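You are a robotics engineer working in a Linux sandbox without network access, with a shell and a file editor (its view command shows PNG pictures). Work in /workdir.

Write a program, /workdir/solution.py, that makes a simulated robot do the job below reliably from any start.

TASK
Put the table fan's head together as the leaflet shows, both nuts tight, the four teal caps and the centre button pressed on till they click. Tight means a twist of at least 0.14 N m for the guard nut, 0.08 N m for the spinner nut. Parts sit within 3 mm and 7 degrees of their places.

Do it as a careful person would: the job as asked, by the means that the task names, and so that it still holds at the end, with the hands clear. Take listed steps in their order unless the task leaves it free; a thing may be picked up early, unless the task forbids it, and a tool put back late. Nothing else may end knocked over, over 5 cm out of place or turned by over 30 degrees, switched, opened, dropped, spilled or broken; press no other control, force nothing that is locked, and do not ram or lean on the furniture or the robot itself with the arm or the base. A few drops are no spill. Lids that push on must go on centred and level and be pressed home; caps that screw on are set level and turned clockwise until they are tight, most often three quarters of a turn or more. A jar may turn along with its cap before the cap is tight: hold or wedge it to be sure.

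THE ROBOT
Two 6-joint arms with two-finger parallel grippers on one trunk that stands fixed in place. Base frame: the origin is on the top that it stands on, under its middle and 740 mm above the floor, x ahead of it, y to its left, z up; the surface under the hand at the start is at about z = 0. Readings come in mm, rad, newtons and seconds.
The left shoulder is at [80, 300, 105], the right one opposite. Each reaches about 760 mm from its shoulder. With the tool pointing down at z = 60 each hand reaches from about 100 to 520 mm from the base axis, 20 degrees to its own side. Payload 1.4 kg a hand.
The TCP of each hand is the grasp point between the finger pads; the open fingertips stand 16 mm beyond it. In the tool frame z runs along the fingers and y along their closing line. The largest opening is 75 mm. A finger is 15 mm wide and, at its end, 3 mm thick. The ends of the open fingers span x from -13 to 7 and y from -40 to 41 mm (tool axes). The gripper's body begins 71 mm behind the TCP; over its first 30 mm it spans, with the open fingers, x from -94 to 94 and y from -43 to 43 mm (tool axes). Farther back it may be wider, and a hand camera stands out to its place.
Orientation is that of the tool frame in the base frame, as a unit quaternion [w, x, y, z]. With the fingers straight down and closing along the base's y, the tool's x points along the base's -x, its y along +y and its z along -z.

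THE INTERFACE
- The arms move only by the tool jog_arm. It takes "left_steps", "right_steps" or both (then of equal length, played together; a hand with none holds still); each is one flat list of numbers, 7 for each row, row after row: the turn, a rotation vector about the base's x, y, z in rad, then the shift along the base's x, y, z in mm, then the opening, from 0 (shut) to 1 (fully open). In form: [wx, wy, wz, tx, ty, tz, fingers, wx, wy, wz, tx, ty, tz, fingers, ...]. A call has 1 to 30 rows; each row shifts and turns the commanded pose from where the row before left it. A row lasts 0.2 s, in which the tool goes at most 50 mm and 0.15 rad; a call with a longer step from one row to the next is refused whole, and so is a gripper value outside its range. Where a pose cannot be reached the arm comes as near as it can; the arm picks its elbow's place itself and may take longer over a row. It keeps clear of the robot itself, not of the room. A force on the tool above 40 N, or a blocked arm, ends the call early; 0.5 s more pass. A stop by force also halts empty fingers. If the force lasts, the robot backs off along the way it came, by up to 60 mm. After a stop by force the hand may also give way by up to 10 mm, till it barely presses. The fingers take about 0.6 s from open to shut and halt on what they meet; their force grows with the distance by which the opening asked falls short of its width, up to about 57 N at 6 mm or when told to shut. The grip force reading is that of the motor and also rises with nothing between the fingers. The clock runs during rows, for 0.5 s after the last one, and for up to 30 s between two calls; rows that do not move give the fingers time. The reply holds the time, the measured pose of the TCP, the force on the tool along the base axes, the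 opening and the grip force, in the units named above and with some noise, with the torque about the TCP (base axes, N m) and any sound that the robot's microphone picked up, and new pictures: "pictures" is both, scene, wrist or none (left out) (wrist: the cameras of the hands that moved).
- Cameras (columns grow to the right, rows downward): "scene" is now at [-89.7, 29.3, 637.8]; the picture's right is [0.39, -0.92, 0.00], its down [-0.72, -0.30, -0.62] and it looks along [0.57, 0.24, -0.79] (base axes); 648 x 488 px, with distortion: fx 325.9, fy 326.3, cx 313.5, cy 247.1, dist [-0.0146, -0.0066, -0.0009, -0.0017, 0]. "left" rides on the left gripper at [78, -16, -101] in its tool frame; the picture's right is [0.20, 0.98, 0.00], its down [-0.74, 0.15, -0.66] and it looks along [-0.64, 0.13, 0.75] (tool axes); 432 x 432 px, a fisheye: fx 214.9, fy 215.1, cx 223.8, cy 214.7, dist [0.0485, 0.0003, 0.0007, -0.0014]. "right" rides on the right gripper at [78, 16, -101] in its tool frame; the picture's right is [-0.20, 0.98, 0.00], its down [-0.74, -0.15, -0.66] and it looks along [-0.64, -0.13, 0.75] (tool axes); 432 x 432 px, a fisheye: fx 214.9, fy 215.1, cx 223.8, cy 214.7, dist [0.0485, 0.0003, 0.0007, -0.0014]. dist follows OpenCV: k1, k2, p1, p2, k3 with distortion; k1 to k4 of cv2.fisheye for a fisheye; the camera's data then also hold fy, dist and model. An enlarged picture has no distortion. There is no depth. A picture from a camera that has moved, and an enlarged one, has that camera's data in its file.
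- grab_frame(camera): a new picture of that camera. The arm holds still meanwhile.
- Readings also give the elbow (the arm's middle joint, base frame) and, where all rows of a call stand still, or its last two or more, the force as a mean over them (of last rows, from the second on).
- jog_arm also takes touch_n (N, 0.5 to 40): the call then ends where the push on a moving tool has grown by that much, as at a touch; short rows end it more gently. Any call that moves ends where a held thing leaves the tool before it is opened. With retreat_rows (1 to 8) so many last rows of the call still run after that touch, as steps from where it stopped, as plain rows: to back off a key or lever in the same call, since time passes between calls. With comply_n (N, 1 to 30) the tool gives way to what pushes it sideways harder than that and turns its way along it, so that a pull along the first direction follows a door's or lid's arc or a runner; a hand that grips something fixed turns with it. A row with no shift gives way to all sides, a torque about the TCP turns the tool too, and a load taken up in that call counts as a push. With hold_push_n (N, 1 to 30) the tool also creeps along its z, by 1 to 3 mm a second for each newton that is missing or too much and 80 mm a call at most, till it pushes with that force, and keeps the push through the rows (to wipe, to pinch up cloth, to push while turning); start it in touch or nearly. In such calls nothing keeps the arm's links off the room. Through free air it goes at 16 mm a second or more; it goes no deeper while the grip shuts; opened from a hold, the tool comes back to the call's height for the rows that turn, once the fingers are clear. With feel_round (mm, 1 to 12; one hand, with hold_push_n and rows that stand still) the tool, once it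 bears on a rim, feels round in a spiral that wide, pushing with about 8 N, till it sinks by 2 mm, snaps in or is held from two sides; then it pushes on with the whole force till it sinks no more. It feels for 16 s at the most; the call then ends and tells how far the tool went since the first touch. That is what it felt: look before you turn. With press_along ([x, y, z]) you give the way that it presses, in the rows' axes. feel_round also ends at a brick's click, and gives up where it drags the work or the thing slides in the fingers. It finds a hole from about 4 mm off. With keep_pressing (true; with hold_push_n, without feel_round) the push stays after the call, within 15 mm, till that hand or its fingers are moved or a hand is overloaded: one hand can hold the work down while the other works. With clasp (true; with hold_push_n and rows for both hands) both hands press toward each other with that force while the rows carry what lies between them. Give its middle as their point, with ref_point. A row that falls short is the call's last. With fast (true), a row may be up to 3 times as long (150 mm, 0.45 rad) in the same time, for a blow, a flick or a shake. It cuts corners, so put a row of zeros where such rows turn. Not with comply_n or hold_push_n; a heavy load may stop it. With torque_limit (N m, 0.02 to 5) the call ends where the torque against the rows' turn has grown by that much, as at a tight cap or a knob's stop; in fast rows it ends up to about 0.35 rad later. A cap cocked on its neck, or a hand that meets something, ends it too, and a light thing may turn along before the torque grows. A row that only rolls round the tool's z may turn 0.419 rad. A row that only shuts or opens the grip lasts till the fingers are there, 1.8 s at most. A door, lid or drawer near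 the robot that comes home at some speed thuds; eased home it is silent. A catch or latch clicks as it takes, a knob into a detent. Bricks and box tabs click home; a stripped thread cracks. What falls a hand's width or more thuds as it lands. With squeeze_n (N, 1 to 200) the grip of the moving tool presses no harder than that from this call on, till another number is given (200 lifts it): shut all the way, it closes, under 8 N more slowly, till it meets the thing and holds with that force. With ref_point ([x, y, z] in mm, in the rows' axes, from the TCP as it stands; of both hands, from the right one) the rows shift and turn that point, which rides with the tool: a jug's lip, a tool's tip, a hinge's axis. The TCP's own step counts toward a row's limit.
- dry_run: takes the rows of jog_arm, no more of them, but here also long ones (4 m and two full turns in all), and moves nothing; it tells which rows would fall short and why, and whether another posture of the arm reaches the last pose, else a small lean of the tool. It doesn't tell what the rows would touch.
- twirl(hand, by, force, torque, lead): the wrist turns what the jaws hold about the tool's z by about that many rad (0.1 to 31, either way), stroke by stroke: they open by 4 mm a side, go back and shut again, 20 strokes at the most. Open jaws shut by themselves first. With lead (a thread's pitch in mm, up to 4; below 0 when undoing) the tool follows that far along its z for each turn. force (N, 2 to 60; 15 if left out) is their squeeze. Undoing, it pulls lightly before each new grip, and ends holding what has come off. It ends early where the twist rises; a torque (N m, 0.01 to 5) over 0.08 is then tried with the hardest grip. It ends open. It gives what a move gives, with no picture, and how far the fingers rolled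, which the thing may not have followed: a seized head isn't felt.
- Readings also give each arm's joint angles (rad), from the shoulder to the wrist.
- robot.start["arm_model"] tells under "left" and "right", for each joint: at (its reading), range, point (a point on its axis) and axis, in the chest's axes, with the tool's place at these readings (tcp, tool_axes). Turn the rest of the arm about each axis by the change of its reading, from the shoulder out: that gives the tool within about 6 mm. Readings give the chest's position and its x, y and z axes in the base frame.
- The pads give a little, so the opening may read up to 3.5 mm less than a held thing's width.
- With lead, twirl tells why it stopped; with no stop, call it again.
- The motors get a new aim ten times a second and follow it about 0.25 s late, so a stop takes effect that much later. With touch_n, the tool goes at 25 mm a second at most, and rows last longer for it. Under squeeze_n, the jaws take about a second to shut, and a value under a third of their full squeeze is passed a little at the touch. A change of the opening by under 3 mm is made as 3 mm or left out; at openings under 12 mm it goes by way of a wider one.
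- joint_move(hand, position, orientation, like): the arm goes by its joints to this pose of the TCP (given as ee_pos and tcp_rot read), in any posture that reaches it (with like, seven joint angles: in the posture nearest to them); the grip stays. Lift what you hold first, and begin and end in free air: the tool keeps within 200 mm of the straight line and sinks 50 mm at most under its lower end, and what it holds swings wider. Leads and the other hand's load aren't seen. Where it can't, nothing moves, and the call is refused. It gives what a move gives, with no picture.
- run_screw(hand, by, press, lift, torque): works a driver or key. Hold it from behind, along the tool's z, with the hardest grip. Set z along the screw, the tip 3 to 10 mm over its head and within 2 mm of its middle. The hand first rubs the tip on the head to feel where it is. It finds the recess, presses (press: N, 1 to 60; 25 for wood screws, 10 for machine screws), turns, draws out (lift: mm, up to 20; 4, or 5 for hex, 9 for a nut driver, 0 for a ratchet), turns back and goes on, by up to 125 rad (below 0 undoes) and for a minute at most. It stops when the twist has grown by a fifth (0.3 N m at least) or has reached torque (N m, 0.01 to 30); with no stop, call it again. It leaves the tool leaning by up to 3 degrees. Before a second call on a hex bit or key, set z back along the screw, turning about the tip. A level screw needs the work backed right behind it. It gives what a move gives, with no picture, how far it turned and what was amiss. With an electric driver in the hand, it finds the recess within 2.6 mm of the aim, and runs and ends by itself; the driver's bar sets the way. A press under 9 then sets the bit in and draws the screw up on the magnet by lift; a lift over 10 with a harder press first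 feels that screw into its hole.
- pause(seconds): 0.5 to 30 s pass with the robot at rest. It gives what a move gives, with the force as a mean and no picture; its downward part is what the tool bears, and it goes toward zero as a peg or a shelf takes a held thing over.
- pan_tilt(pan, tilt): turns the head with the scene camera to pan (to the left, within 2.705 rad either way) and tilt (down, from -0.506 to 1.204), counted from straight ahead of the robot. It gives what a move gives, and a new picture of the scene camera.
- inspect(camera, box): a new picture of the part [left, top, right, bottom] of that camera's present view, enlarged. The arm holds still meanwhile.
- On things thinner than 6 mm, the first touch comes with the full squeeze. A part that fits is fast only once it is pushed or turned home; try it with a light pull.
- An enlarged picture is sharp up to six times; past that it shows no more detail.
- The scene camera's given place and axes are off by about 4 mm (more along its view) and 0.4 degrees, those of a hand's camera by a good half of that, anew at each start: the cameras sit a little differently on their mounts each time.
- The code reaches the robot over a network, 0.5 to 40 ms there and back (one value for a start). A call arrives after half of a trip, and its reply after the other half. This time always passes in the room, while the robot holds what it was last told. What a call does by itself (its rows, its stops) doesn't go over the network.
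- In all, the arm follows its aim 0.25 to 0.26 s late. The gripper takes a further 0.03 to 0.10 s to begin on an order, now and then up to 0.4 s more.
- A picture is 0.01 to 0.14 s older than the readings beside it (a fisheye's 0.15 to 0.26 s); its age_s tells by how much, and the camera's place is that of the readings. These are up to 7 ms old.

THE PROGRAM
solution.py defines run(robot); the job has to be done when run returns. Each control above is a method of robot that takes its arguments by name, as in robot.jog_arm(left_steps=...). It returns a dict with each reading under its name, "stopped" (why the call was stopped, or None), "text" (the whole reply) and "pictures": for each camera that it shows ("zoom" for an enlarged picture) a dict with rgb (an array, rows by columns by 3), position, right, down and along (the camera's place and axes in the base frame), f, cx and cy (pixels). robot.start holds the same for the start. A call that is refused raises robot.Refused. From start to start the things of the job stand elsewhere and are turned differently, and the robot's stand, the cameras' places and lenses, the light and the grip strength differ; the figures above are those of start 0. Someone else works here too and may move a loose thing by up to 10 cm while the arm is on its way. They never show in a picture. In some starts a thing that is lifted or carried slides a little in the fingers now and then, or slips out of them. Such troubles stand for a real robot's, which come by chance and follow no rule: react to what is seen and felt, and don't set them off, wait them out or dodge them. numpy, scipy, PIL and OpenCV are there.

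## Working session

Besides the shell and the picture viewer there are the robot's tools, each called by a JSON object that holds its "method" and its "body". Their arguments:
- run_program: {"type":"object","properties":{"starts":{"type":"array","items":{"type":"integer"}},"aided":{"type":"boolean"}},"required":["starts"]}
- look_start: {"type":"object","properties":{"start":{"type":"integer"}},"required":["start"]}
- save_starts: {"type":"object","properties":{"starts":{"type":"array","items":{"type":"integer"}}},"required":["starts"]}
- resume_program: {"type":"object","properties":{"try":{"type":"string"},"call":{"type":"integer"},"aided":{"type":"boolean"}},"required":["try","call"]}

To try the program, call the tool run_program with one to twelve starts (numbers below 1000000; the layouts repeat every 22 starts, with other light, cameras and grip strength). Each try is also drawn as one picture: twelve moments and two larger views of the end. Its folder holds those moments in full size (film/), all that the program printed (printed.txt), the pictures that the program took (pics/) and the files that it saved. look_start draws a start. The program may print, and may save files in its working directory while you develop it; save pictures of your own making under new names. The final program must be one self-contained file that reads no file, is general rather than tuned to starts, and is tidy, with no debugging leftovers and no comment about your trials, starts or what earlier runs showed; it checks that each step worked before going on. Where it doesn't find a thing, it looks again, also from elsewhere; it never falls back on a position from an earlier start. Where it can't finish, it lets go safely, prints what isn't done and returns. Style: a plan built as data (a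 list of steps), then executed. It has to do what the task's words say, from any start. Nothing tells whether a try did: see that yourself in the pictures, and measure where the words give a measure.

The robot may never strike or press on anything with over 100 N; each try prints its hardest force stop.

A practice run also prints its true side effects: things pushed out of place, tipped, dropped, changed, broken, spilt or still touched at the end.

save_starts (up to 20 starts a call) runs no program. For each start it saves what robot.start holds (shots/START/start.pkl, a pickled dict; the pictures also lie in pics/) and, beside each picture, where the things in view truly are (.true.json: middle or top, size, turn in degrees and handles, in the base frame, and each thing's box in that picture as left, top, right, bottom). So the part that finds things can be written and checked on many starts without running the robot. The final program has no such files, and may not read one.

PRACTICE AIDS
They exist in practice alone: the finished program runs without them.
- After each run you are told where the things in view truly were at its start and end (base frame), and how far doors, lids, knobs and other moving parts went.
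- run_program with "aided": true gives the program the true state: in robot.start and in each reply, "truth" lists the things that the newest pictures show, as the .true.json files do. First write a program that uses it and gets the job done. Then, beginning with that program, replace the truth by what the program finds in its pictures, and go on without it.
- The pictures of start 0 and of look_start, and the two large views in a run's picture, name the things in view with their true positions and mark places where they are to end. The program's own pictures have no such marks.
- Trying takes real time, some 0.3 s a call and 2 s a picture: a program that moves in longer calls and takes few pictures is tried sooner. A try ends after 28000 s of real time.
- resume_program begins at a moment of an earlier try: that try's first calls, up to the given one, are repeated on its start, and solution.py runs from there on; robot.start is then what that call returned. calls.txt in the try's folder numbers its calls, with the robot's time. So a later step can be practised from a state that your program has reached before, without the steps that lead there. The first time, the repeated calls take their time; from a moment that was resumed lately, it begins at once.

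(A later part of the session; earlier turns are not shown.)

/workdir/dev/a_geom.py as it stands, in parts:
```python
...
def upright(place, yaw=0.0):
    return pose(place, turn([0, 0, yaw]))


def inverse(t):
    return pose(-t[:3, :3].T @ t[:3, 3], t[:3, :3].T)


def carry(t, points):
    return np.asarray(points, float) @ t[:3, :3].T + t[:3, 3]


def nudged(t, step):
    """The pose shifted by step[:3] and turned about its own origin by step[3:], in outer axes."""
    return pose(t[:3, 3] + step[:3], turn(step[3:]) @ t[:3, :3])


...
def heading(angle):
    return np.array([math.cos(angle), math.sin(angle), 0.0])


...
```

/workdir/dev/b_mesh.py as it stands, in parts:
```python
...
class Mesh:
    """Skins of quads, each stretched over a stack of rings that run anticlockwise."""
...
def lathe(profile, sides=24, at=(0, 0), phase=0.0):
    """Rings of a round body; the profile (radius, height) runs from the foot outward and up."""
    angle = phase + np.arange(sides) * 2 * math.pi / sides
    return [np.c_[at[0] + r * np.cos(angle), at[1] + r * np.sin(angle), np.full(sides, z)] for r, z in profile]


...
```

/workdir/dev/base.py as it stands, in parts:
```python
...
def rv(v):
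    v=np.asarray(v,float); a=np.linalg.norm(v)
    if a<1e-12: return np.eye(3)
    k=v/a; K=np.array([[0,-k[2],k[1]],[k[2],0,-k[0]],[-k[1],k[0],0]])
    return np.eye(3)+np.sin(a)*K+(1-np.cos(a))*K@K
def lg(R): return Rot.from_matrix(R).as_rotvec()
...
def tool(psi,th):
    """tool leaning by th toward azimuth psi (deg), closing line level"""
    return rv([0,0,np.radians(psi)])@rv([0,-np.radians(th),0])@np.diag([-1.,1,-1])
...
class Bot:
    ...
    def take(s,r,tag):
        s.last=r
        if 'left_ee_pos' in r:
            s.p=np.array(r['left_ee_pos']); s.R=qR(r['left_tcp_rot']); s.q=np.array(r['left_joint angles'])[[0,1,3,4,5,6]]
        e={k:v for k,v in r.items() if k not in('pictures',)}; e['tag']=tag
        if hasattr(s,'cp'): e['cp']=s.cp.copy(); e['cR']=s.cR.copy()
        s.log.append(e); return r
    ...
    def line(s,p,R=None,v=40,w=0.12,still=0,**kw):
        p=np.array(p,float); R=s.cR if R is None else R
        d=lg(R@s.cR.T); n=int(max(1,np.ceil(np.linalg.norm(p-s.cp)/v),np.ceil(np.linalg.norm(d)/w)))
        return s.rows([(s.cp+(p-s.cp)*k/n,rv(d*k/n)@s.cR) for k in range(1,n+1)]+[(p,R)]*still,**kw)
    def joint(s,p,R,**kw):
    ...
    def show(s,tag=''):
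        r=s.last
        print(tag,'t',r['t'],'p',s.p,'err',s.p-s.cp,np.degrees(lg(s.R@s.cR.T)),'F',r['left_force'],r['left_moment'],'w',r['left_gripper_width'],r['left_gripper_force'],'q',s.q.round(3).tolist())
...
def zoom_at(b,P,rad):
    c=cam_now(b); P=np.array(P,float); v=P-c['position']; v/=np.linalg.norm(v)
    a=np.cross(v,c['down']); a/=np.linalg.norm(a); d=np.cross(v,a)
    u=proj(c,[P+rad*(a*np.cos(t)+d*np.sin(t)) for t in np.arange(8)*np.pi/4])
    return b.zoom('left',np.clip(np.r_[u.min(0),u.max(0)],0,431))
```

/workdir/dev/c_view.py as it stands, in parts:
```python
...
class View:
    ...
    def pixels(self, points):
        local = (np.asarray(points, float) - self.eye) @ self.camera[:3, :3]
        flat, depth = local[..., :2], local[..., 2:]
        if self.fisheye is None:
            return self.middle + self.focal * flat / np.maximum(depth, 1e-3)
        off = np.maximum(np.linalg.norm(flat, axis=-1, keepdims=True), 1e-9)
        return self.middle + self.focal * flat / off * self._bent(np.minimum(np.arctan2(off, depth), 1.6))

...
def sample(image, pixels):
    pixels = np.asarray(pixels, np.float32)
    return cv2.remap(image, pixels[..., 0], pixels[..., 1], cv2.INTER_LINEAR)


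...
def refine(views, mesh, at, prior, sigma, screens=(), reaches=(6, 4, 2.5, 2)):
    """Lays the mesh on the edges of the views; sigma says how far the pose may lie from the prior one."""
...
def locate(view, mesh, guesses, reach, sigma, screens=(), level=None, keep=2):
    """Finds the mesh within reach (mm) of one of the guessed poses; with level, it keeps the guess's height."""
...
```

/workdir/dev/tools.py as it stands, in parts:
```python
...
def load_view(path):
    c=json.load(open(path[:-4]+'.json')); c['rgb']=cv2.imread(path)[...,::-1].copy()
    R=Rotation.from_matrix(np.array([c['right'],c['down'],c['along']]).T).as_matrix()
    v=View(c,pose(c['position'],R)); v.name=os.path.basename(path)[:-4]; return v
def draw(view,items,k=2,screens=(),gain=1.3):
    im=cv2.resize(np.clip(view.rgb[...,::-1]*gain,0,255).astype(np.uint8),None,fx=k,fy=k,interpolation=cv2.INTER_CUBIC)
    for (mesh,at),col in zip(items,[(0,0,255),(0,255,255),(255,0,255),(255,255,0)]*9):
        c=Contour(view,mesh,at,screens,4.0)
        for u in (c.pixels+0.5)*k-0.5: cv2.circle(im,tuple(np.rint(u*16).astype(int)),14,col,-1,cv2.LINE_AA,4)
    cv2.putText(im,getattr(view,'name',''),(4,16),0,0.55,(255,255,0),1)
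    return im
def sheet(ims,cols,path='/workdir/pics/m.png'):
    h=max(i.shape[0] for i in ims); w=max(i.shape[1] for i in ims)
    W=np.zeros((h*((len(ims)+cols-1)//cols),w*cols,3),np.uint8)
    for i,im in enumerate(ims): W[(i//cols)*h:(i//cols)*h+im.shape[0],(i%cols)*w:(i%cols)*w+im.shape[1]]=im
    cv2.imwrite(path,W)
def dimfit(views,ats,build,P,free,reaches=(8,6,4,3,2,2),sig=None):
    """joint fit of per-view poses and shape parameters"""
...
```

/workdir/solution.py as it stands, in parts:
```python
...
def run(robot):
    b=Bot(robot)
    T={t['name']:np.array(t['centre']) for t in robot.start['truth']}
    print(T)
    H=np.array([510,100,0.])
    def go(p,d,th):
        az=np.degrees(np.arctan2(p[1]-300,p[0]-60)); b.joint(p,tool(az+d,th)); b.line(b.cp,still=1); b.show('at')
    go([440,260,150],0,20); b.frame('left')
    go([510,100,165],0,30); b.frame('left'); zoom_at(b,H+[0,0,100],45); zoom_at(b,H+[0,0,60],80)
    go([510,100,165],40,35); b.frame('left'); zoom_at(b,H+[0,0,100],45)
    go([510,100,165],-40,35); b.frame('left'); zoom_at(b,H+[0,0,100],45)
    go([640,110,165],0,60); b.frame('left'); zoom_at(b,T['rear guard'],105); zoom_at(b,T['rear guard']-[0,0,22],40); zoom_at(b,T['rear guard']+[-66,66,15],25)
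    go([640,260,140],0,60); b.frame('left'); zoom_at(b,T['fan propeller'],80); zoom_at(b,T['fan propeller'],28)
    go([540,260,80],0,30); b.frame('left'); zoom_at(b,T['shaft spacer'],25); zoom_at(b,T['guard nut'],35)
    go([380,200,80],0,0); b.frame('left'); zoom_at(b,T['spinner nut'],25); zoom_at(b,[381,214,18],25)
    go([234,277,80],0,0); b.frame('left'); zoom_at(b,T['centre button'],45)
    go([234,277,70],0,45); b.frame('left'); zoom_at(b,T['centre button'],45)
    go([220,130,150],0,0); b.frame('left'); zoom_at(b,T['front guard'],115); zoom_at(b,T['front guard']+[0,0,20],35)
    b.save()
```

View /workdir/pics/m.png

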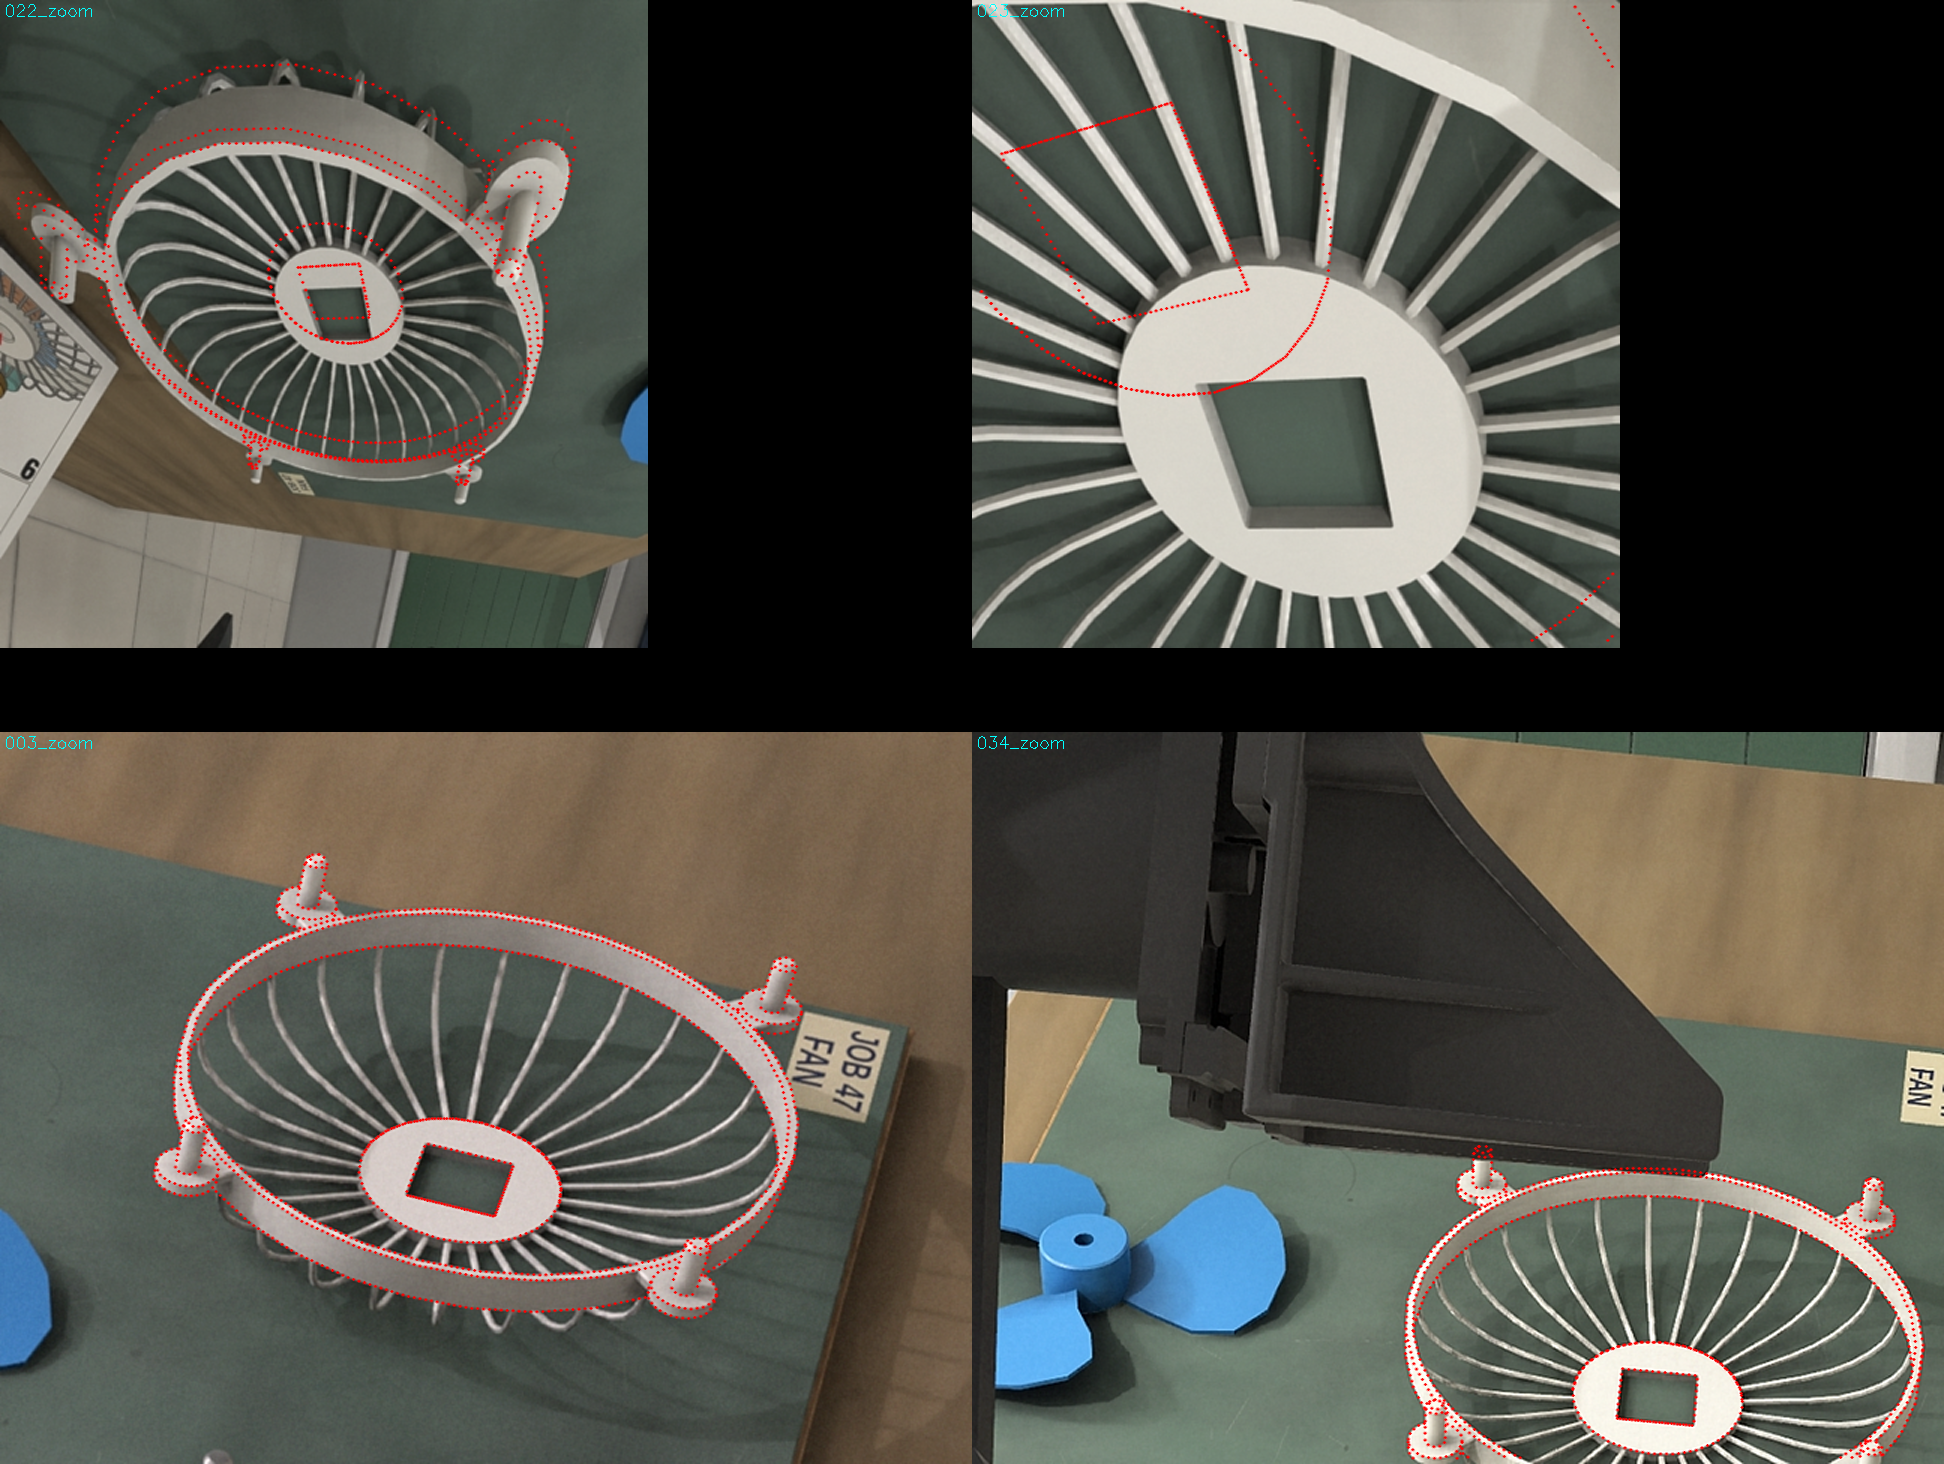

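```bash
cd /workdir; cat > dev/f3.py <<'E'
import sys; sys.path.insert(0,'/workdir/dev')
from tools import *
D='/workdir/runs/007_start18/pics/'; S='/workdir/runs/003_start0/pics/'; S6='/workdir/runs/006_start18/pics/'
H=upright([510,100,11]); C=nudged(H,np.array([10.6,-3.1,6,-.16*DEG,-2.4*DEG,-1.06*DEG]))@inverse(H)
def rear(P,n=28,ph=0,m=28):
    st=[lathe([(P['ri'],P['rz0']),(P['ro'],P['rz0']),(P['ro'],P['rz1']),(P['ri'],P['rz1']),(P['ri'],P['rz0'])],n,phase=ph)]
    a=np.arange(24)*np.pi/12; sq=np.c_[np.cos(a),np.sin(a)]; sq=P['sq']*sq/np.abs(sq).max(1,keepdims=True)
    o=lathe([(P['hr'],0),(P['hr'],P['hz'])])
    st.append([np.c_[sq,np.zeros(24)],o[0],o[1],np.c_[sq,np.full(24,P['hz'])],np.c_[sq,np.zeros(24)]])
    for k in range(4):
        at=P['pr']*heading(np.pi/4+k*np.pi/2)[:2]
        st.append(lathe([(0,P['lz0']),(P['lr'],P['lz0']),(P['lr'],P['lz1']),(P['p'],P['lz1']),(P['p'],P['pz']-P['pc']),(P['p']-P['pc'],P['pz']),(0,P['pz'])],16,at))
    return Mesh(*st)
R=dict(ri=79.5,ro=82,rz0=24,rz1=34,sq=12.3,hr=27.3,hz=3,pr=91.5,lz0=31,lz1=34,lr=8.2,p=3,pc=1,pz=48)
vs=[load_view(D+'022_zoom.png'),load_view(D+'023_zoom.png'),load_view(S+'003_zoom.png'),load_view(S6+'034_zoom.png'),load_view(D+'007_zoom.png')]
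G=upright([676,76,11],3*DEG)
g=[C@G]*2+[upright([775,83,11]),G,C@G]
fs=[locate(v,rear(R),[a],15,[15,15,15,.1,.1,.1]) for v,a in zip(vs,g)]
fs[1]=refine([vs[1]],rear(R),fs[0].at,fs[0].at,[1,1,1,.01,.01,.01])
print([f.quality for f in fs]); ats=[f.at for f in fs]
free=[k for k in R if k!='ro']
for n,ph in ((24,0),(28,0),(28,np.pi/28),(32,0),(36,0),(40,0),(48,0)):
    print(n,ph,end=' '); R2,a2=dimfit(vs,ats,lambda P:rear(P,n,ph),R,free,(4,3,2,2))
R2,a2=dimfit(vs,ats,lambda P:rear(P,32,0),R,free,(4,3,2,2))
ims=[draw(v,[(rear(R2,32),a)],1.5,gain=1.1) for v,a in zip(vs[:2],a2)]
def front(P,n=32):
    st=[lathe([(P['ri'],0),(P['ro'],0),(P['ro'],P['rz1']),(P['ri'],P['rz1']),(P['ri'],0)],n)]
    st.append(lathe([(P['h'],P['hz0']),(P['hr'],P['hz0']),(P['hr'],P['hz']-P['hc']),(P['hr']-P['hc'],P['hz']),(P['h']+P['c'],P['hz']),(P['h'],P['hz']-P['c']),(P['h'],P['hz0'])]))
    for k in range(4):
        at=P['pr']*heading(np.pi/4+k*np.pi/2)[:2]
        st.append(lathe([(P['p'],0),(P['lr'],0),(P['lr'],P['lz1']),(P['p'],P['lz1']),(P['p'],0)],16,at))
    return Mesh(*st)
F=dict(ri=79.5,ro=82,rz1=10,h=5.5,c=0.8,hz0=32,hz=42,hr=22,hc=1,pr=91.5,p=3.5,lr=8.2,lz1=3)
vs=[load_view(D+'053_zoom.png'),load_view(D+'054_zoom.png'),load_view(S+'004_zoom.png')]
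G=upright([181,108,11],170*DEG)
fs=[locate(v,front(F),[nudged(a,np.array([0,0,0,0,p*DEG,0])) for p in (0,-2,-4)],20,[15,15,15,.1,.1,.1],keep=3) for v,a in zip(vs,[G,G,upright([221,73,11],77*DEG)])]
fs[1]=refine([vs[1]],front(F),fs[0].at,fs[0].at,[1,1,1,.01,.01,.01],reaches=(10,6,3,2))
print([f.quality for f in fs],gap(fs[0].at,G)*[1,1,1,57,57,57]); ats=[f.at for f in fs]
F2,a2=dimfit(vs,ats,front,F,[k for k in F if k not in('ro',)],(6,4,3,2,2))
ims+=[draw(v,[(front(F2),a)],1.5,gain=1.1) for v,a in zip(vs[1:],a2[1:])]
sheet(ims,2)
v=vs[2]; a=np.arange(1440)*np.pi/720
for r,z in((45,38),):
    pr=sample(v.rgb[...,1].astype(np.float32),v.pixels(carry(a2[2],np.c_[r*np.cos(a),r*np.sin(a),np.full(1440,z)]))[None])[0]
    f=np.fft.rfft(pr); k=np.argmax(abs(f[10:60]))+10; print('wires',k,np.degrees(-np.angle(f[k])/k))
E
python3 dev/f3.py
```

```text
[0.4474885844748858, 0.34851936218678814, 0.8020304568527918, 0.7606060606060606, 0.7038724373576309]
24 0 q 0.66 {'ri': '79.77±0.04', 'rz0': '24.06±0.07', 'rz1': '34.19±0.06', 'sq': '12.46±0.03', 'hr': '27.53±0.04', 'hz': '2.97±0.05', 'pr': '91.74±0.05', 'lz0': '31.11±0.10', 'lz1': '34.17±0.08', 'lr': '8.22±0.04', 'p': '3.08±0.04', 'pc': '1.02±0.10', 'pz': '48.35±0.11'}
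28 0 q 0.66 {'ri': '79.75±0.04', 'rz0': '24.11±0.07', 'rz1': '34.24±0.06', 'sq': '12.47±0.03', 'hr': '27.57±0.04', 'hz': '2.98±0.05', 'pr': '91.89±0.05', 'lz0': '31.16±0.10', 'lz1': '34.23±0.08', 'lr': '8.22±0.05', 'p': '3.09±0.04', 'pc': '1.04±0.10', 'pz': '48.42±0.11'}
28 0.1121997376282069 q 0.66 {'ri': '79.75±0.04', 'rz0': '24.12±0.07', 'rz1': '34.25±0.06', 'sq': '12.51±0.03', 'hr': '27.57±0.04', 'hz': '2.98±0.05', 'pr': '91.87±0.05', 'lz0': '31.16±0.10', 'lz1': '34.23±0.08', 'lr': '8.23±0.04', 'p': '3.08±0.04', 'pc': '1.04±0.10', 'pz': '48.45±0.11'}
32 0 q 0.66 {'ri': '79.74±0.03', 'rz0': '24.12±0.07', 'rz1': '34.25±0.06', 'sq': '12.50±0.03', 'hr': '27.59±0.04', 'hz': '2.97±0.05', 'pr': '91.97±0.05', 'lz0': '31.17±0.10', 'lz1': '34.24±0.08', 'lr': '8.24±0.05', 'p': '3.10±0.04', 'pc': '1.05±0.09', 'pz': '48.46±0.11'}
36 0 q 0.67 {'ri': '79.73±0.03', 'rz0': '24.13±0.07', 'rz1': '34.25±0.07', 'sq': '12.50±0.03', 'hr': '27.62±0.04', 'hz': '2.95±0.05', 'pr': '92.02±0.05', 'lz0': '31.18±0.10', 'lz1': '34.25±0.08', 'lr': '8.24±0.04', 'p': '3.09±0.04', 'pc': '1.01±0.11', 'pz': '48.42±0.12'}
40 0 q 0.66 {'ri': '79.74±0.03', 'rz0': '24.11±0.07', 'rz1': '34.25±0.06', 'sq': '12.46±0.03', 'hr': '27.61±0.04', 'hz': '2.97±0.05', 'pr': '92.06±0.05', 'lz0': '31.18±0.10', 'lz1': '34.25±0.08', 'lr': '8.25±0.04', 'p': '3.09±0.04', 'pc': '1.04±0.10', 'pz': '48.45±0.11'}
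48 0 q 0.67 {'ri': '79.73±0.03', 'rz0': '24.16±0.07', 'rz1': '34.30±0.06', 'sq': '12.51±0.03', 'hr': '27.64±0.04', 'hz': '2.97±0.05', 'pr': '92.12±0.05', 'lz0': '31.23±0.10', 'lz1': '34.30±0.08', 'lr': '8.25±0.04', 'p': '3.09±0.04', 'pc': '1.06±0.10', 'pz': '48.52±0.11'}
q 0.66 {'ri': '79.74±0.03', 'rz0': '24.12±0.07', 'rz1': '34.25±0.06', 'sq': '12.50±0.03', 'hr': '27.59±0.04', 'hz': '2.97±0.05', 'pr': '91.97±0.05', 'lz0': '31.17±0.10', 'lz1': '34.24±0.08', 'lr': '8.24±0.05', 'p': '3.10±0.04', 'pc': '1.05±0.09', 'pz': '48.46±0.11'}
[0.7122557726465364, 0.4685598377281947, 0.7364928909952607] [ 2.1  -6.45 -1.31 -1.01 -1.06 -1.43]
q 0.8 {'ri': '79.66±0.03', 'rz1': '9.87±0.08', 'h': '6.27±0.02', 'c': '0.03±0.03', 'hz0': '32.47±0.15', 'hz': '41.11±0.14', 'hr': '22.24±0.04', 'hc': '-0.04±0.02', 'pr': '91.87±0.06', 'p': '3.36±0.05', 'lr': '8.32±0.04', 'lz1': '2.64±0.12'}
wires 29 -2.723914534041993
```

View /workdir/pics/m.png

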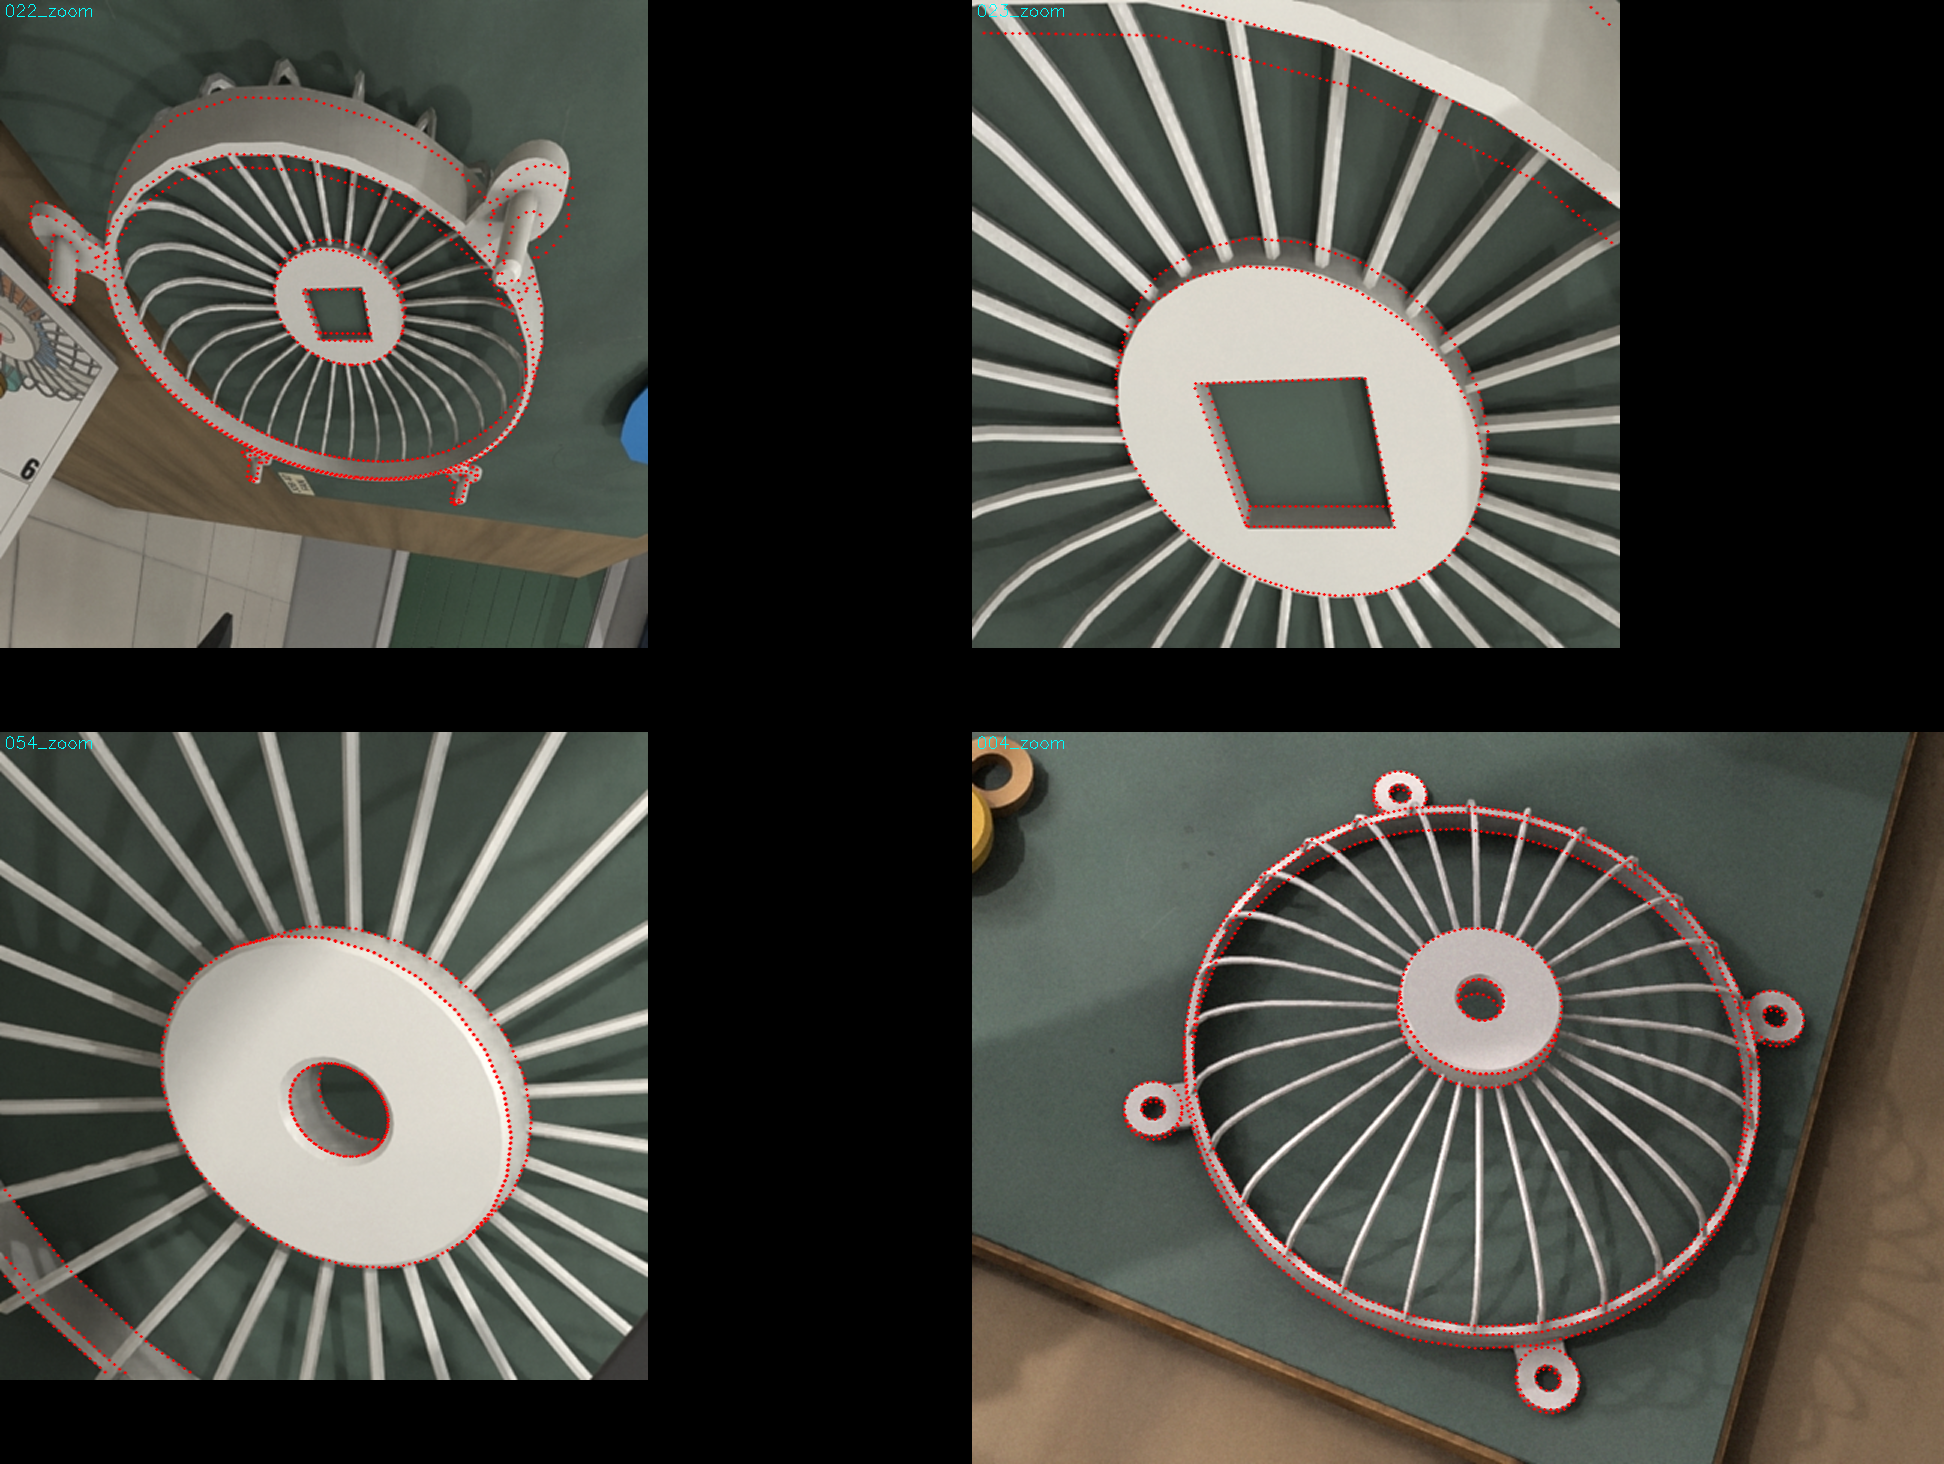

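```bash
cd /workdir; cat > dev/e3.py <<'E'
def run(robot):
    b=Bot(robot); import os
    T={t['name']:np.array(t['centre']) for t in robot.start['truth']}
    H=np.array([510,100,0.]); shots=[]
    def go(p,d,th,roll=0):
        az=np.degrees(np.arctan2(p[1]-300,p[0]-60)); b.joint(p,tool(az+d,th)@rv([np.radians(roll),0,0]),)
        b.line(b.cp,still=1)
    def shot(name,P,rad):
        c=zoom_at(b,P,rad); shots.append((name,c,b.q.copy(),b.p.copy(),b.R.copy(),b.cp.copy()))
    def h(): shot('housing',H+[0,0,75],68)
    go([440,260,170],0,20); h()
    for p,d,th,ro in [([510,100,165],0,30,0),([510,100,165],40,35,0),([510,100,165],0,30,0),([510,100,165],-40,35,0),([510,100,165],0,30,0),
        ([510,100,200],0,50,0),([510,100,165],0,30,0),([470,120,150],0,15,0),([510,100,165],0,30,0),([560,60,190],20,45,0),([450,170,150],-30,25,0),([450,40,160],30,25,0),
        ([480,120,170],0,30,25),([480,120,170],0,30,-25),([400,150,130],0,0,0),([420,140,250],0,35,0),([350,200,100],-10,30,0),([440,130,150],70,20,0),([440,130,150],-70,20,0)]:
        try: go(p,d,th,ro); h()
        except AssertionError as e: print(e)
    G=T['rear guard']
    for p,d,th in [([560,170,180],0,45),([620,150,170],0,55),([620,170,150],-20,58),([660,160,130],0,55)]:
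        go(p,d,th); shot('rear',G,110)
    G=T['front guard']
    go([400,220,160],0,20)
    for p,d,th in [([300,150,140],0,0),(G+[30,0,110],0,0),(G+[20,0,100],30,10),(G+[20,0,100],-30,10),(G+[10,10,100],0,25)]:
        go(p,d,th); b.show('front'); shot('front',G,110)
    pickle.dump((shots,robot.start['truth'],{k:v for k,v in robot.start.items() if k not in('pictures',)}),open('shots.pkl','wb'))
    go([300,250,100],0,0)
    for p in ([234,277,30],[184,255,30],[206,321,30],[161,91,30],[192,208,30],[169,121,55]):
      for d,th in ((0,20),(0,30),(45,30),(-45,30),(70,30),(-70,30)):
        az=np.degrees(np.arctan2(p[1]-300,p[0]-60))
        r=robot.dry_run(left_steps=list(lg(tool(az+d,th)@b.R.T))+list(np.array(p)-b.p)+[1]); print(p,d,th,r['text'][:150].replace('\n',' '))
    print(r)
E
cat dev/base.py dev/e3.py > solution.py
```

```text
(no output)
```

{"method": "run_program", "body": {"starts": [2,7], "aided": true}}

```text
start 2: the program ran to its end; ended at 82 s after 127 calls; force stops 0; side effects: none; picture: runs/008_start2/film.png
truly, at the start (base frame, mm): rear guard middle [775.0, 83.0, 35.0], turned 180.0 degrees; shaft spacer middle [535.0, 260.0, 24.0], turned -180.0 degrees; fan propeller middle [641.0, 278.0, 21.0], turned 159.0 degrees; front guard middle [260.0, 83.0, 32.0], turned 180.0 degrees; guard nut middle [476.0, 197.0, 17.0], turned 100.0 degrees; spinner nut middle [403.0, 124.0, 20.0], turned 87.0 degrees; guard cap middle [323.0, 265.0, 18.0], turned -54.0 degrees; guard cap middle [473.0, 275.0, 18.0], turned 95.0 degrees; guard cap middle [356.0, 242.0, 18.0], turned 107.0 degrees; guard cap middle [316.0, 203.0, 18.0], turned -9.0 degrees; centre button middle [234.0, 271.0, 18.0], turned 124.0 degrees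; fan head leaflet middle [439.0, -161.0, 133.0], turned -174.0 degrees; fan job board middle [510.0, 145.0, 21.0], turned 180.0 degrees; fan housing middle [510.0, 100.0, 69.0], turned 180.0 degrees
truly, at the end (base frame, mm): rear guard middle [775.0, 83.0, 35.0], turned 180.0 degrees; shaft spacer middle [535.0, 260.0, 24.0], turned -180.0 degrees; fan propeller middle [641.0, 278.0, 21.0], turned 159.0 degrees; front guard middle [260.0, 83.0, 32.0], turned 180.0 degrees; guard nut middle [476.0, 197.0, 17.0], turned 100.0 degrees; spinner nut middle [403.0, 124.0, 20.0], turned 87.0 degrees; guard cap middle [323.0, 265.0, 18.0], turned -54.0 degrees; guard cap middle [473.0, 275.0, 18.0], turned 95.0 degrees; guard cap middle [356.0, 242.0, 18.0], turned 107.0 degrees; guard cap middle [316.0, 203.0, 18.0], turned -9.0 degrees; centre button middle [234.0, 271.0, 18.0], turned 124.0 degrees; fan head leaflet middle [439.0, -161.0, 133.0], turned -174.0 degrees; fan job board middle [510.0, 145.0, 21.0], turned 180.0 degrees; fan housing middle [510.0, 100.0, 69.0], turned 180.0 degrees
y row is in reach
[192, 208, 30] -70 30 every row is in reach
[169, 121, 55] 0 20 every row is in reach
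[169, 121, 55] 0 30 left hand would fall short: row 1 (row 1: the arm would meet the robot's body; short by 25.0 mm and 0.122 rad; no clear posture reaches the last pose 
[169, 121, 55] 45 30 every row is in reach
[169, 121, 55] -45 30 every row is in reach
[169, 121, 55] 70 30 every row is in reach
[169, 121, 55] -70 30 every row is in reach
{'stopped': None, 'text': 'every row is in reach', 'every row is in reach': '', 'truth': [{'name': 'rear guard', 'centre': [775.0, 83.0, 35.0], 'size': [164.0, 164.0, 48.0], 'yaw': 180.0, 'tilt': 0, 'foot_top_z': [11.0, 59.0]}, {'name': 'shaft spacer', 'centre': [535.0, 260.0, 24.0], 'size': [15.0, 15.0, 10.0], 'yaw': -180.0, 'tilt': 0, 'foot_top_z': [19.0, 29.0]}, {'name': 'fan propeller', 'centre': [641.0, 278.0, 21.0], 'size': [126.0, 125.0, 20.0], 'yaw': 159.0, 'tilt': 0, 'foot_top_z': [11.0, 31.0]}, {'name': 'front guard', 'centre': [260.0, 83.0, 32.0], 'size': [164.0, 164.0, 42.0], 'yaw': 180.0, 'tilt': 0, 'foot_top_z': [11.0, 53.0]}, {'name': 'guard nut', 'centre': [476.0, 197.0, 17.0], 'size': [40.0, 40.0, 12.0], 'yaw': 100.0, 'tilt': 0, 'foot_top_z': [11.0, 23.0]}, {'name': 'spinner nut', 'centre': [403.0, 124.0, 20.0], 'size': [26.0, 26.0, 17.0], 'yaw': 87.0, 'tilt': 0, 'foot_top_z': [11.0, 28.0]}, {'name': 'guard cap', 'centre': [323.0, 265.0, 18.0], 'size': [15.0, 15.0, 14.0], 'yaw': -54.0, 'tilt': 0, 'foot_top_z': [11.0, 25.0]}, {'name': 'guard cap', 'centre': [473.0, 275.0, 18.0], 'size': [15.0, 15.0, 14.0], 'yaw': 95.0, 'tilt': 0, 'foot_top_z': [11.0, 25.0]}, {'name': 'guard cap', 'centre': [356.0, 242.0, 18.0], 'size': [15.0, 15.0, 14.0], 'yaw': 107.0, 'tilt': 0, 'foot_top_z': [11.0, 25.0]}, {'name': 'guard cap', 'centre': [316.0, 203.0, 18.0], 'size': [15.0, 15.0, 14.0], 'yaw': -9.0, 'tilt': 0, 'foot_top_z': [11.0,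 25.0]}, {'name': 'centre button', 'centre': [234.0, 271.0, 18.0], 'size': [34.0, 34.0, 14.0], 'yaw': 124.0, 'tilt': 0, 'foot_top_z': [11.0, 26.0]}, {'name': 'fan head leaflet', 'centre': [439.0, -161.0, 133.0], 'size': [420.0, 193.0, 265.0], 'yaw': -174.0, 'tilt': 0, 'foot_top_z': [0.0, 265.0]}, {'name': 'fan job board', 'centre': [510.0, 145.0, 21.0], 'size': [780.0, 335.0, 41.0], 'yaw': 180.0, 'tilt': 0, 'foot_top_z': [0.0, 41.0]}, {'name': 'fan housing', 'centre': [510.0, 100.0, 69.0], 'size': [64.0, 64.0, 115.0], 'yaw': 180.0, 'tilt': 0, 'foot_top_z': [11.0, 126.0]}], 'pictures': {}}

start 7: the program ran to its end; ended at 84 s after 127 calls; force stops 0; side effects: none; picture: runs/008_start7/film.png
truly, at the start (base frame, mm): rear guard middle [719.0, 65.0, 35.0], turned 177.0 degrees; shaft spacer middle [535.0, 260.0, 24.0], turned -180.0 degrees; fan propeller middle [706.0, 267.0, 21.0], turned 98.0 degrees; front guard middle [240.0, 100.0, 32.0], turned 96.0 degrees; guard nut middle [527.0, 200.0, 17.0], turned -105.0 degrees; spinner nut middle [439.0, 224.0, 20.0], turned 45.0 degrees; guard cap middle [384.0, 165.0, 18.0], turned 158.0 degrees; guard cap middle [337.0, 262.0, 18.0], turned 127.0 degrees; guard cap middle [369.0, 102.0, 18.0], turned 175.0 degrees; guard cap middle [423.0, 128.0, 18.0], turned -38.0 degrees; centre button middle [238.0, 290.0, 18.0], turned -128.0 degrees; fan head leaflet middle [410.0, -165.0, 133.0], turned 176.0 degrees; fan job board middle [510.0, 145.0, 21.0], turned -180.0 degrees; fan housing middle [510.0, 100.0, 69.0], turned -180.0 degrees
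truly, at the end (base frame, mm): rear guard middle [719.0, 65.0, 35.0], turned 177.0 degrees; shaft spacer middle [535.0, 260.0, 24.0], turned -180.0 degrees; fan propeller middle [706.0, 267.0, 21.0], turned 98.0 degrees; front guard middle [240.0, 100.0, 32.0], turned 96.0 degrees; guard nut middle [527.0, 200.0, 17.0], turned -105.0 degrees; spinner nut middle [439.0, 224.0, 20.0], turned 45.0 degrees; guard cap middle [384.0, 165.0, 18.0], turned 158.0 degrees; guard cap middle [337.0, 262.0, 18.0], turned 127.0 degrees; guard cap middle [369.0, 102.0, 18.0], turned 175.0 degrees; guard cap middle [423.0, 128.0, 18.0], turned -38.0 degrees; centre button middle [238.0, 290.0, 18.0], turned -128.0 degrees; fan head leaflet middle [410.0, -165.0, 133.0], turned 176.0 degrees; fan job board middle [510.0, 145.0, 21.0], turned -180.0 degrees; fan housing middle [510.0, 100.0, 69.0], turned -180.0 degrees
w is in reach
[192, 208, 30] -70 30 every row is in reach
[169, 121, 55] 0 20 every row is in reach
[169, 121, 55] 0 30 left hand would fall short: row 1 (row 1: the arm would meet the robot's body; short by 28.0 mm and 0.14 rad; no clear posture reaches the last pose f
[169, 121, 55] 45 30 every row is in reach
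[169, 121, 55] -45 30 every row is in reach
[169, 121, 55] 70 30 every row is in reach
[169, 121, 55] -70 30 every row is in reach
{'stopped': None, 'text': 'every row is in reach', 'every row is in reach': '', 'truth': [{'name': 'rear guard', 'centre': [719.0, 65.0, 35.0], 'size': [164.0, 164.0, 48.0], 'yaw': 177.0, 'tilt': 0, 'foot_top_z': [11.0, 59.0]}, {'name': 'shaft spacer', 'centre': [535.0, 260.0, 24.0], 'size': [15.0, 15.0, 10.0], 'yaw': -180.0, 'tilt': 0, 'foot_top_z': [19.0, 29.0]}, {'name': 'fan propeller', 'centre': [706.0, 267.0, 21.0], 'size': [126.0, 125.0, 20.0], 'yaw': 98.0, 'tilt': 0, 'foot_top_z': [11.0, 31.0]}, {'name': 'front guard', 'centre': [240.0, 100.0, 32.0], 'size': [164.0, 164.0, 42.0], 'yaw': 96.0, 'tilt': 0, 'foot_top_z': [11.0, 53.0]}, {'name': 'guard nut', 'centre': [527.0, 200.0, 17.0], 'size': [40.0, 40.0, 12.0], 'yaw': -105.0, 'tilt': 0, 'foot_top_z': [11.0, 23.0]}, {'name': 'spinner nut', 'centre': [439.0, 224.0, 20.0], 'size': [26.0, 26.0, 17.0], 'yaw': 45.0, 'tilt': 0, 'foot_top_z': [11.0, 28.0]}, {'name': 'guard cap', 'centre': [384.0, 165.0, 18.0], 'size': [15.0, 15.0, 14.0], 'yaw': 158.0, 'tilt': 0, 'foot_top_z': [11.0, 25.0]}, {'name': 'guard cap', 'centre': [337.0, 262.0, 18.0], 'size': [15.0, 15.0, 14.0], 'yaw': 127.0, 'tilt': 0, 'foot_top_z': [11.0, 25.0]}, {'name': 'guard cap', 'centre': [369.0, 102.0, 18.0], 'size': [15.0, 15.0, 14.0], 'yaw': 175.0, 'tilt': 0, 'foot_top_z': [11.0, 25.0]}, {'name': 'guard cap', 'centre': [423.0, 128.0, 18.0], 'size': [15.0, 15.0, 14.0], 'yaw': -38.0, 'tilt': 0, 'foot_top_z': [11.0, 25.0]}, {'name': 'centre button', 'centre': [238.0, 290.0, 18.0], 'size': [34.0, 34.0, 14.0], 'yaw': -128.0, 'tilt': 0, 'foot_top_z': [11.0, 26.0]}, {'name': 'fan head leaflet', 'centre': [410.0, -165.0, 133.0],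 'size': [420.0, 193.0, 265.0], 'yaw': 176.0, 'tilt': 0, 'foot_top_z': [0.0, 265.0]}, {'name': 'fan job board', 'centre': [510.0, 145.0, 21.0], 'size': [780.0, 335.0, 41.0], 'yaw': -180.0, 'tilt': 0, 'foot_top_z': [0.0, 41.0]}, {'name': 'fan housing', 'centre': [510.0, 100.0, 69.0], 'size': [64.0, 64.0, 115.0], 'yaw': -180.0, 'tilt': 0, 'foot_top_z': [11.0, 126.0]}], 'pictures': {}}
```

```bash
cd /workdir; ls runs; cut -c1-170 runs/*start2/printed.txt | head -44
```

```text
002_start1
003_start0
004_start0
005_start18
006_start18
007_start18
008_start2
008_start7
front t 69.1 p [299.3 151.1 139.1] err [-0.7  1.1 -0.9] [-0.21 -0.3   0.32] F [-0.6, 0.7, -1.2] [0.0, -0.02, -0.03] w 74.9 0.0 q [0.557, 0.201, 1.548, 1.388, 1.571, 0.002
front t 71.0 p [289.4  82.8 141.8] err [-0.6 -0.2 -0.2] [-0.28 -0.38  0.26] F [-0.2, -0.1, 1.0] [0.0, -0.02, 0.0] w 74.9 0.1 q [0.757, 0.335, 1.365, 1.433, 1.573, 0.005]
front t 73.4 p [280.3  82.4 131.2] err [ 0.3 -0.6 -0.8] [0.15 0.26 0.08] F [1.0, -1.0, 0.9] [-0.03, -0.01, 0.02] w 74.9 0.0 q [0.756, 0.152, 1.62, 1.222, 1.653, 0.496]
front t 76.6 p [279.8  83.8 131.1] err [-0.2  0.8 -0.9] [0.08 0.02 0.52] F [-0.6, 0.6, -0.7] [0.01, 0.02, -0.02] w 74.9 0.1 q [0.799, 0.145, 1.628, 1.216, 1.489, -0.487]
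front t 79.0 p [269.5  91.6 132.4] err [-0.5  -1.41  0.39] [-0.11  0.19 -0.24] F [0.1, 0.0, -0.7] [-0.03, 0.01, -0.02] w 74.9 0.1 q [0.78, -0.145, 1.946, 0.904, 1.566, -0
[234, 277, 30] 0 20 left hand would fall short: row 1 (row 1: the arm would meet the robot's body; short by 21.0 mm and 0.07 rad; no clear posture reaches the last pose f
[234, 277, 30] 0 30 left hand would fall short: row 1 (row 1: the arm would meet the robot's body; short by 33.0 mm and 0.175 rad; no clear posture reaches the last pose 
[234, 277, 30] 45 30 every row is in reach
[234, 277, 30] -45 30 every row is in reach
[234, 277, 30] 70 30 every row is in reach
[234, 277, 30] -70 30 every row is in reach
[184, 255, 30] 0 20 left hand would fall short: row 1 (row 1: the arm would meet the robot's body; short by 53.0 mm and 0.14 rad; no clear posture reaches the last pose f
[184, 255, 30] 0 30 left hand would fall short: row 1 (row 1: the arm would meet the robot's body; short by 62.0 mm and 0.244 rad; no clear posture reaches the last pose 
[184, 255, 30] 45 30 every row is in reach
[184, 255, 30] -45 30 every row is in reach
[184, 255, 30] 70 30 left hand would fall short: row 1 (row 1: the arm would meet the robot's body; short by 8.0 mm and 0.07 rad; no clear posture reaches the last pose f
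[184, 255, 30] -70 30 left hand would fall short: row 1 (row 1: the arm would meet the robot's body; short by 4.0 mm and 0.052 rad; no clear posture reaches the last pose
[206, 321, 30] 0 20 left hand would fall short: row 1 (row 1: the arm would meet the robot's body; short by 46.0 mm and 0.157 rad; no clear posture reaches the last pose 
[206, 321, 30] 0 30 left hand would fall short: row 1 (row 1: the arm would meet the robot's body; short by 56.0 mm and 0.262 rad; no clear posture reaches the last pose 
[206, 321, 30] 45 30 every row is in reach
[206, 321, 30] -45 30 every row is in reach
[206, 321, 30] 70 30 every row is in reach
[206, 321, 30] -70 30 every row is in reach
[161, 91, 30] 0 20 every row is in reach
[161, 91, 30] 0 30 every row is in reach
[161, 91, 30] 45 30 every row is in reach
[161, 91, 30] -45 30 every row is in reach
[161, 91, 30] 70 30 every row is in reach
[161, 91, 30] -70 30 every row is in reach
[192, 208, 30] 0 20 left hand would fall short: row 1 (row 1: the arm would meet the robot's body; short by 43.0 mm and 0.175 rad; no clear posture reaches the last pose 
[192, 208, 30] 0 30 left hand would fall short: row 1 (row 1: the arm would meet the robot's body; short by 54.0 mm and 0.279 rad; no clear posture reaches the last pose 
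[192, 208, 30] 45 30 every row is in reach
[192, 208, 30] -45 30 every row is in reach
[192, 208, 30] 70 30 every row is in reach
[192, 208, 30] -70 30 every row is in reach
[169, 121, 55] 0 20 every row is in reach
[169, 121, 55] 0 30 left hand would fall short: row 1 (row 1: the arm would meet the robot's body; short by 25.0 mm and 0.122 rad; no clear posture reaches the last pose 
[169, 121, 55] 45 30 every row is in reach
[169, 121, 55] -45 30 every row is in reach
[169, 121, 55] 70 30 every row is in reach
[169, 121, 55] -70 30 every row is in reach
{'stopped': None, 'text': 'every row is in reach', 'every row is in reach': '', 'truth': [{'name': 'rear guard', 'centre': [775.0, 83.0, 35.0], 'size': [164.0, 164.0, 48.
```

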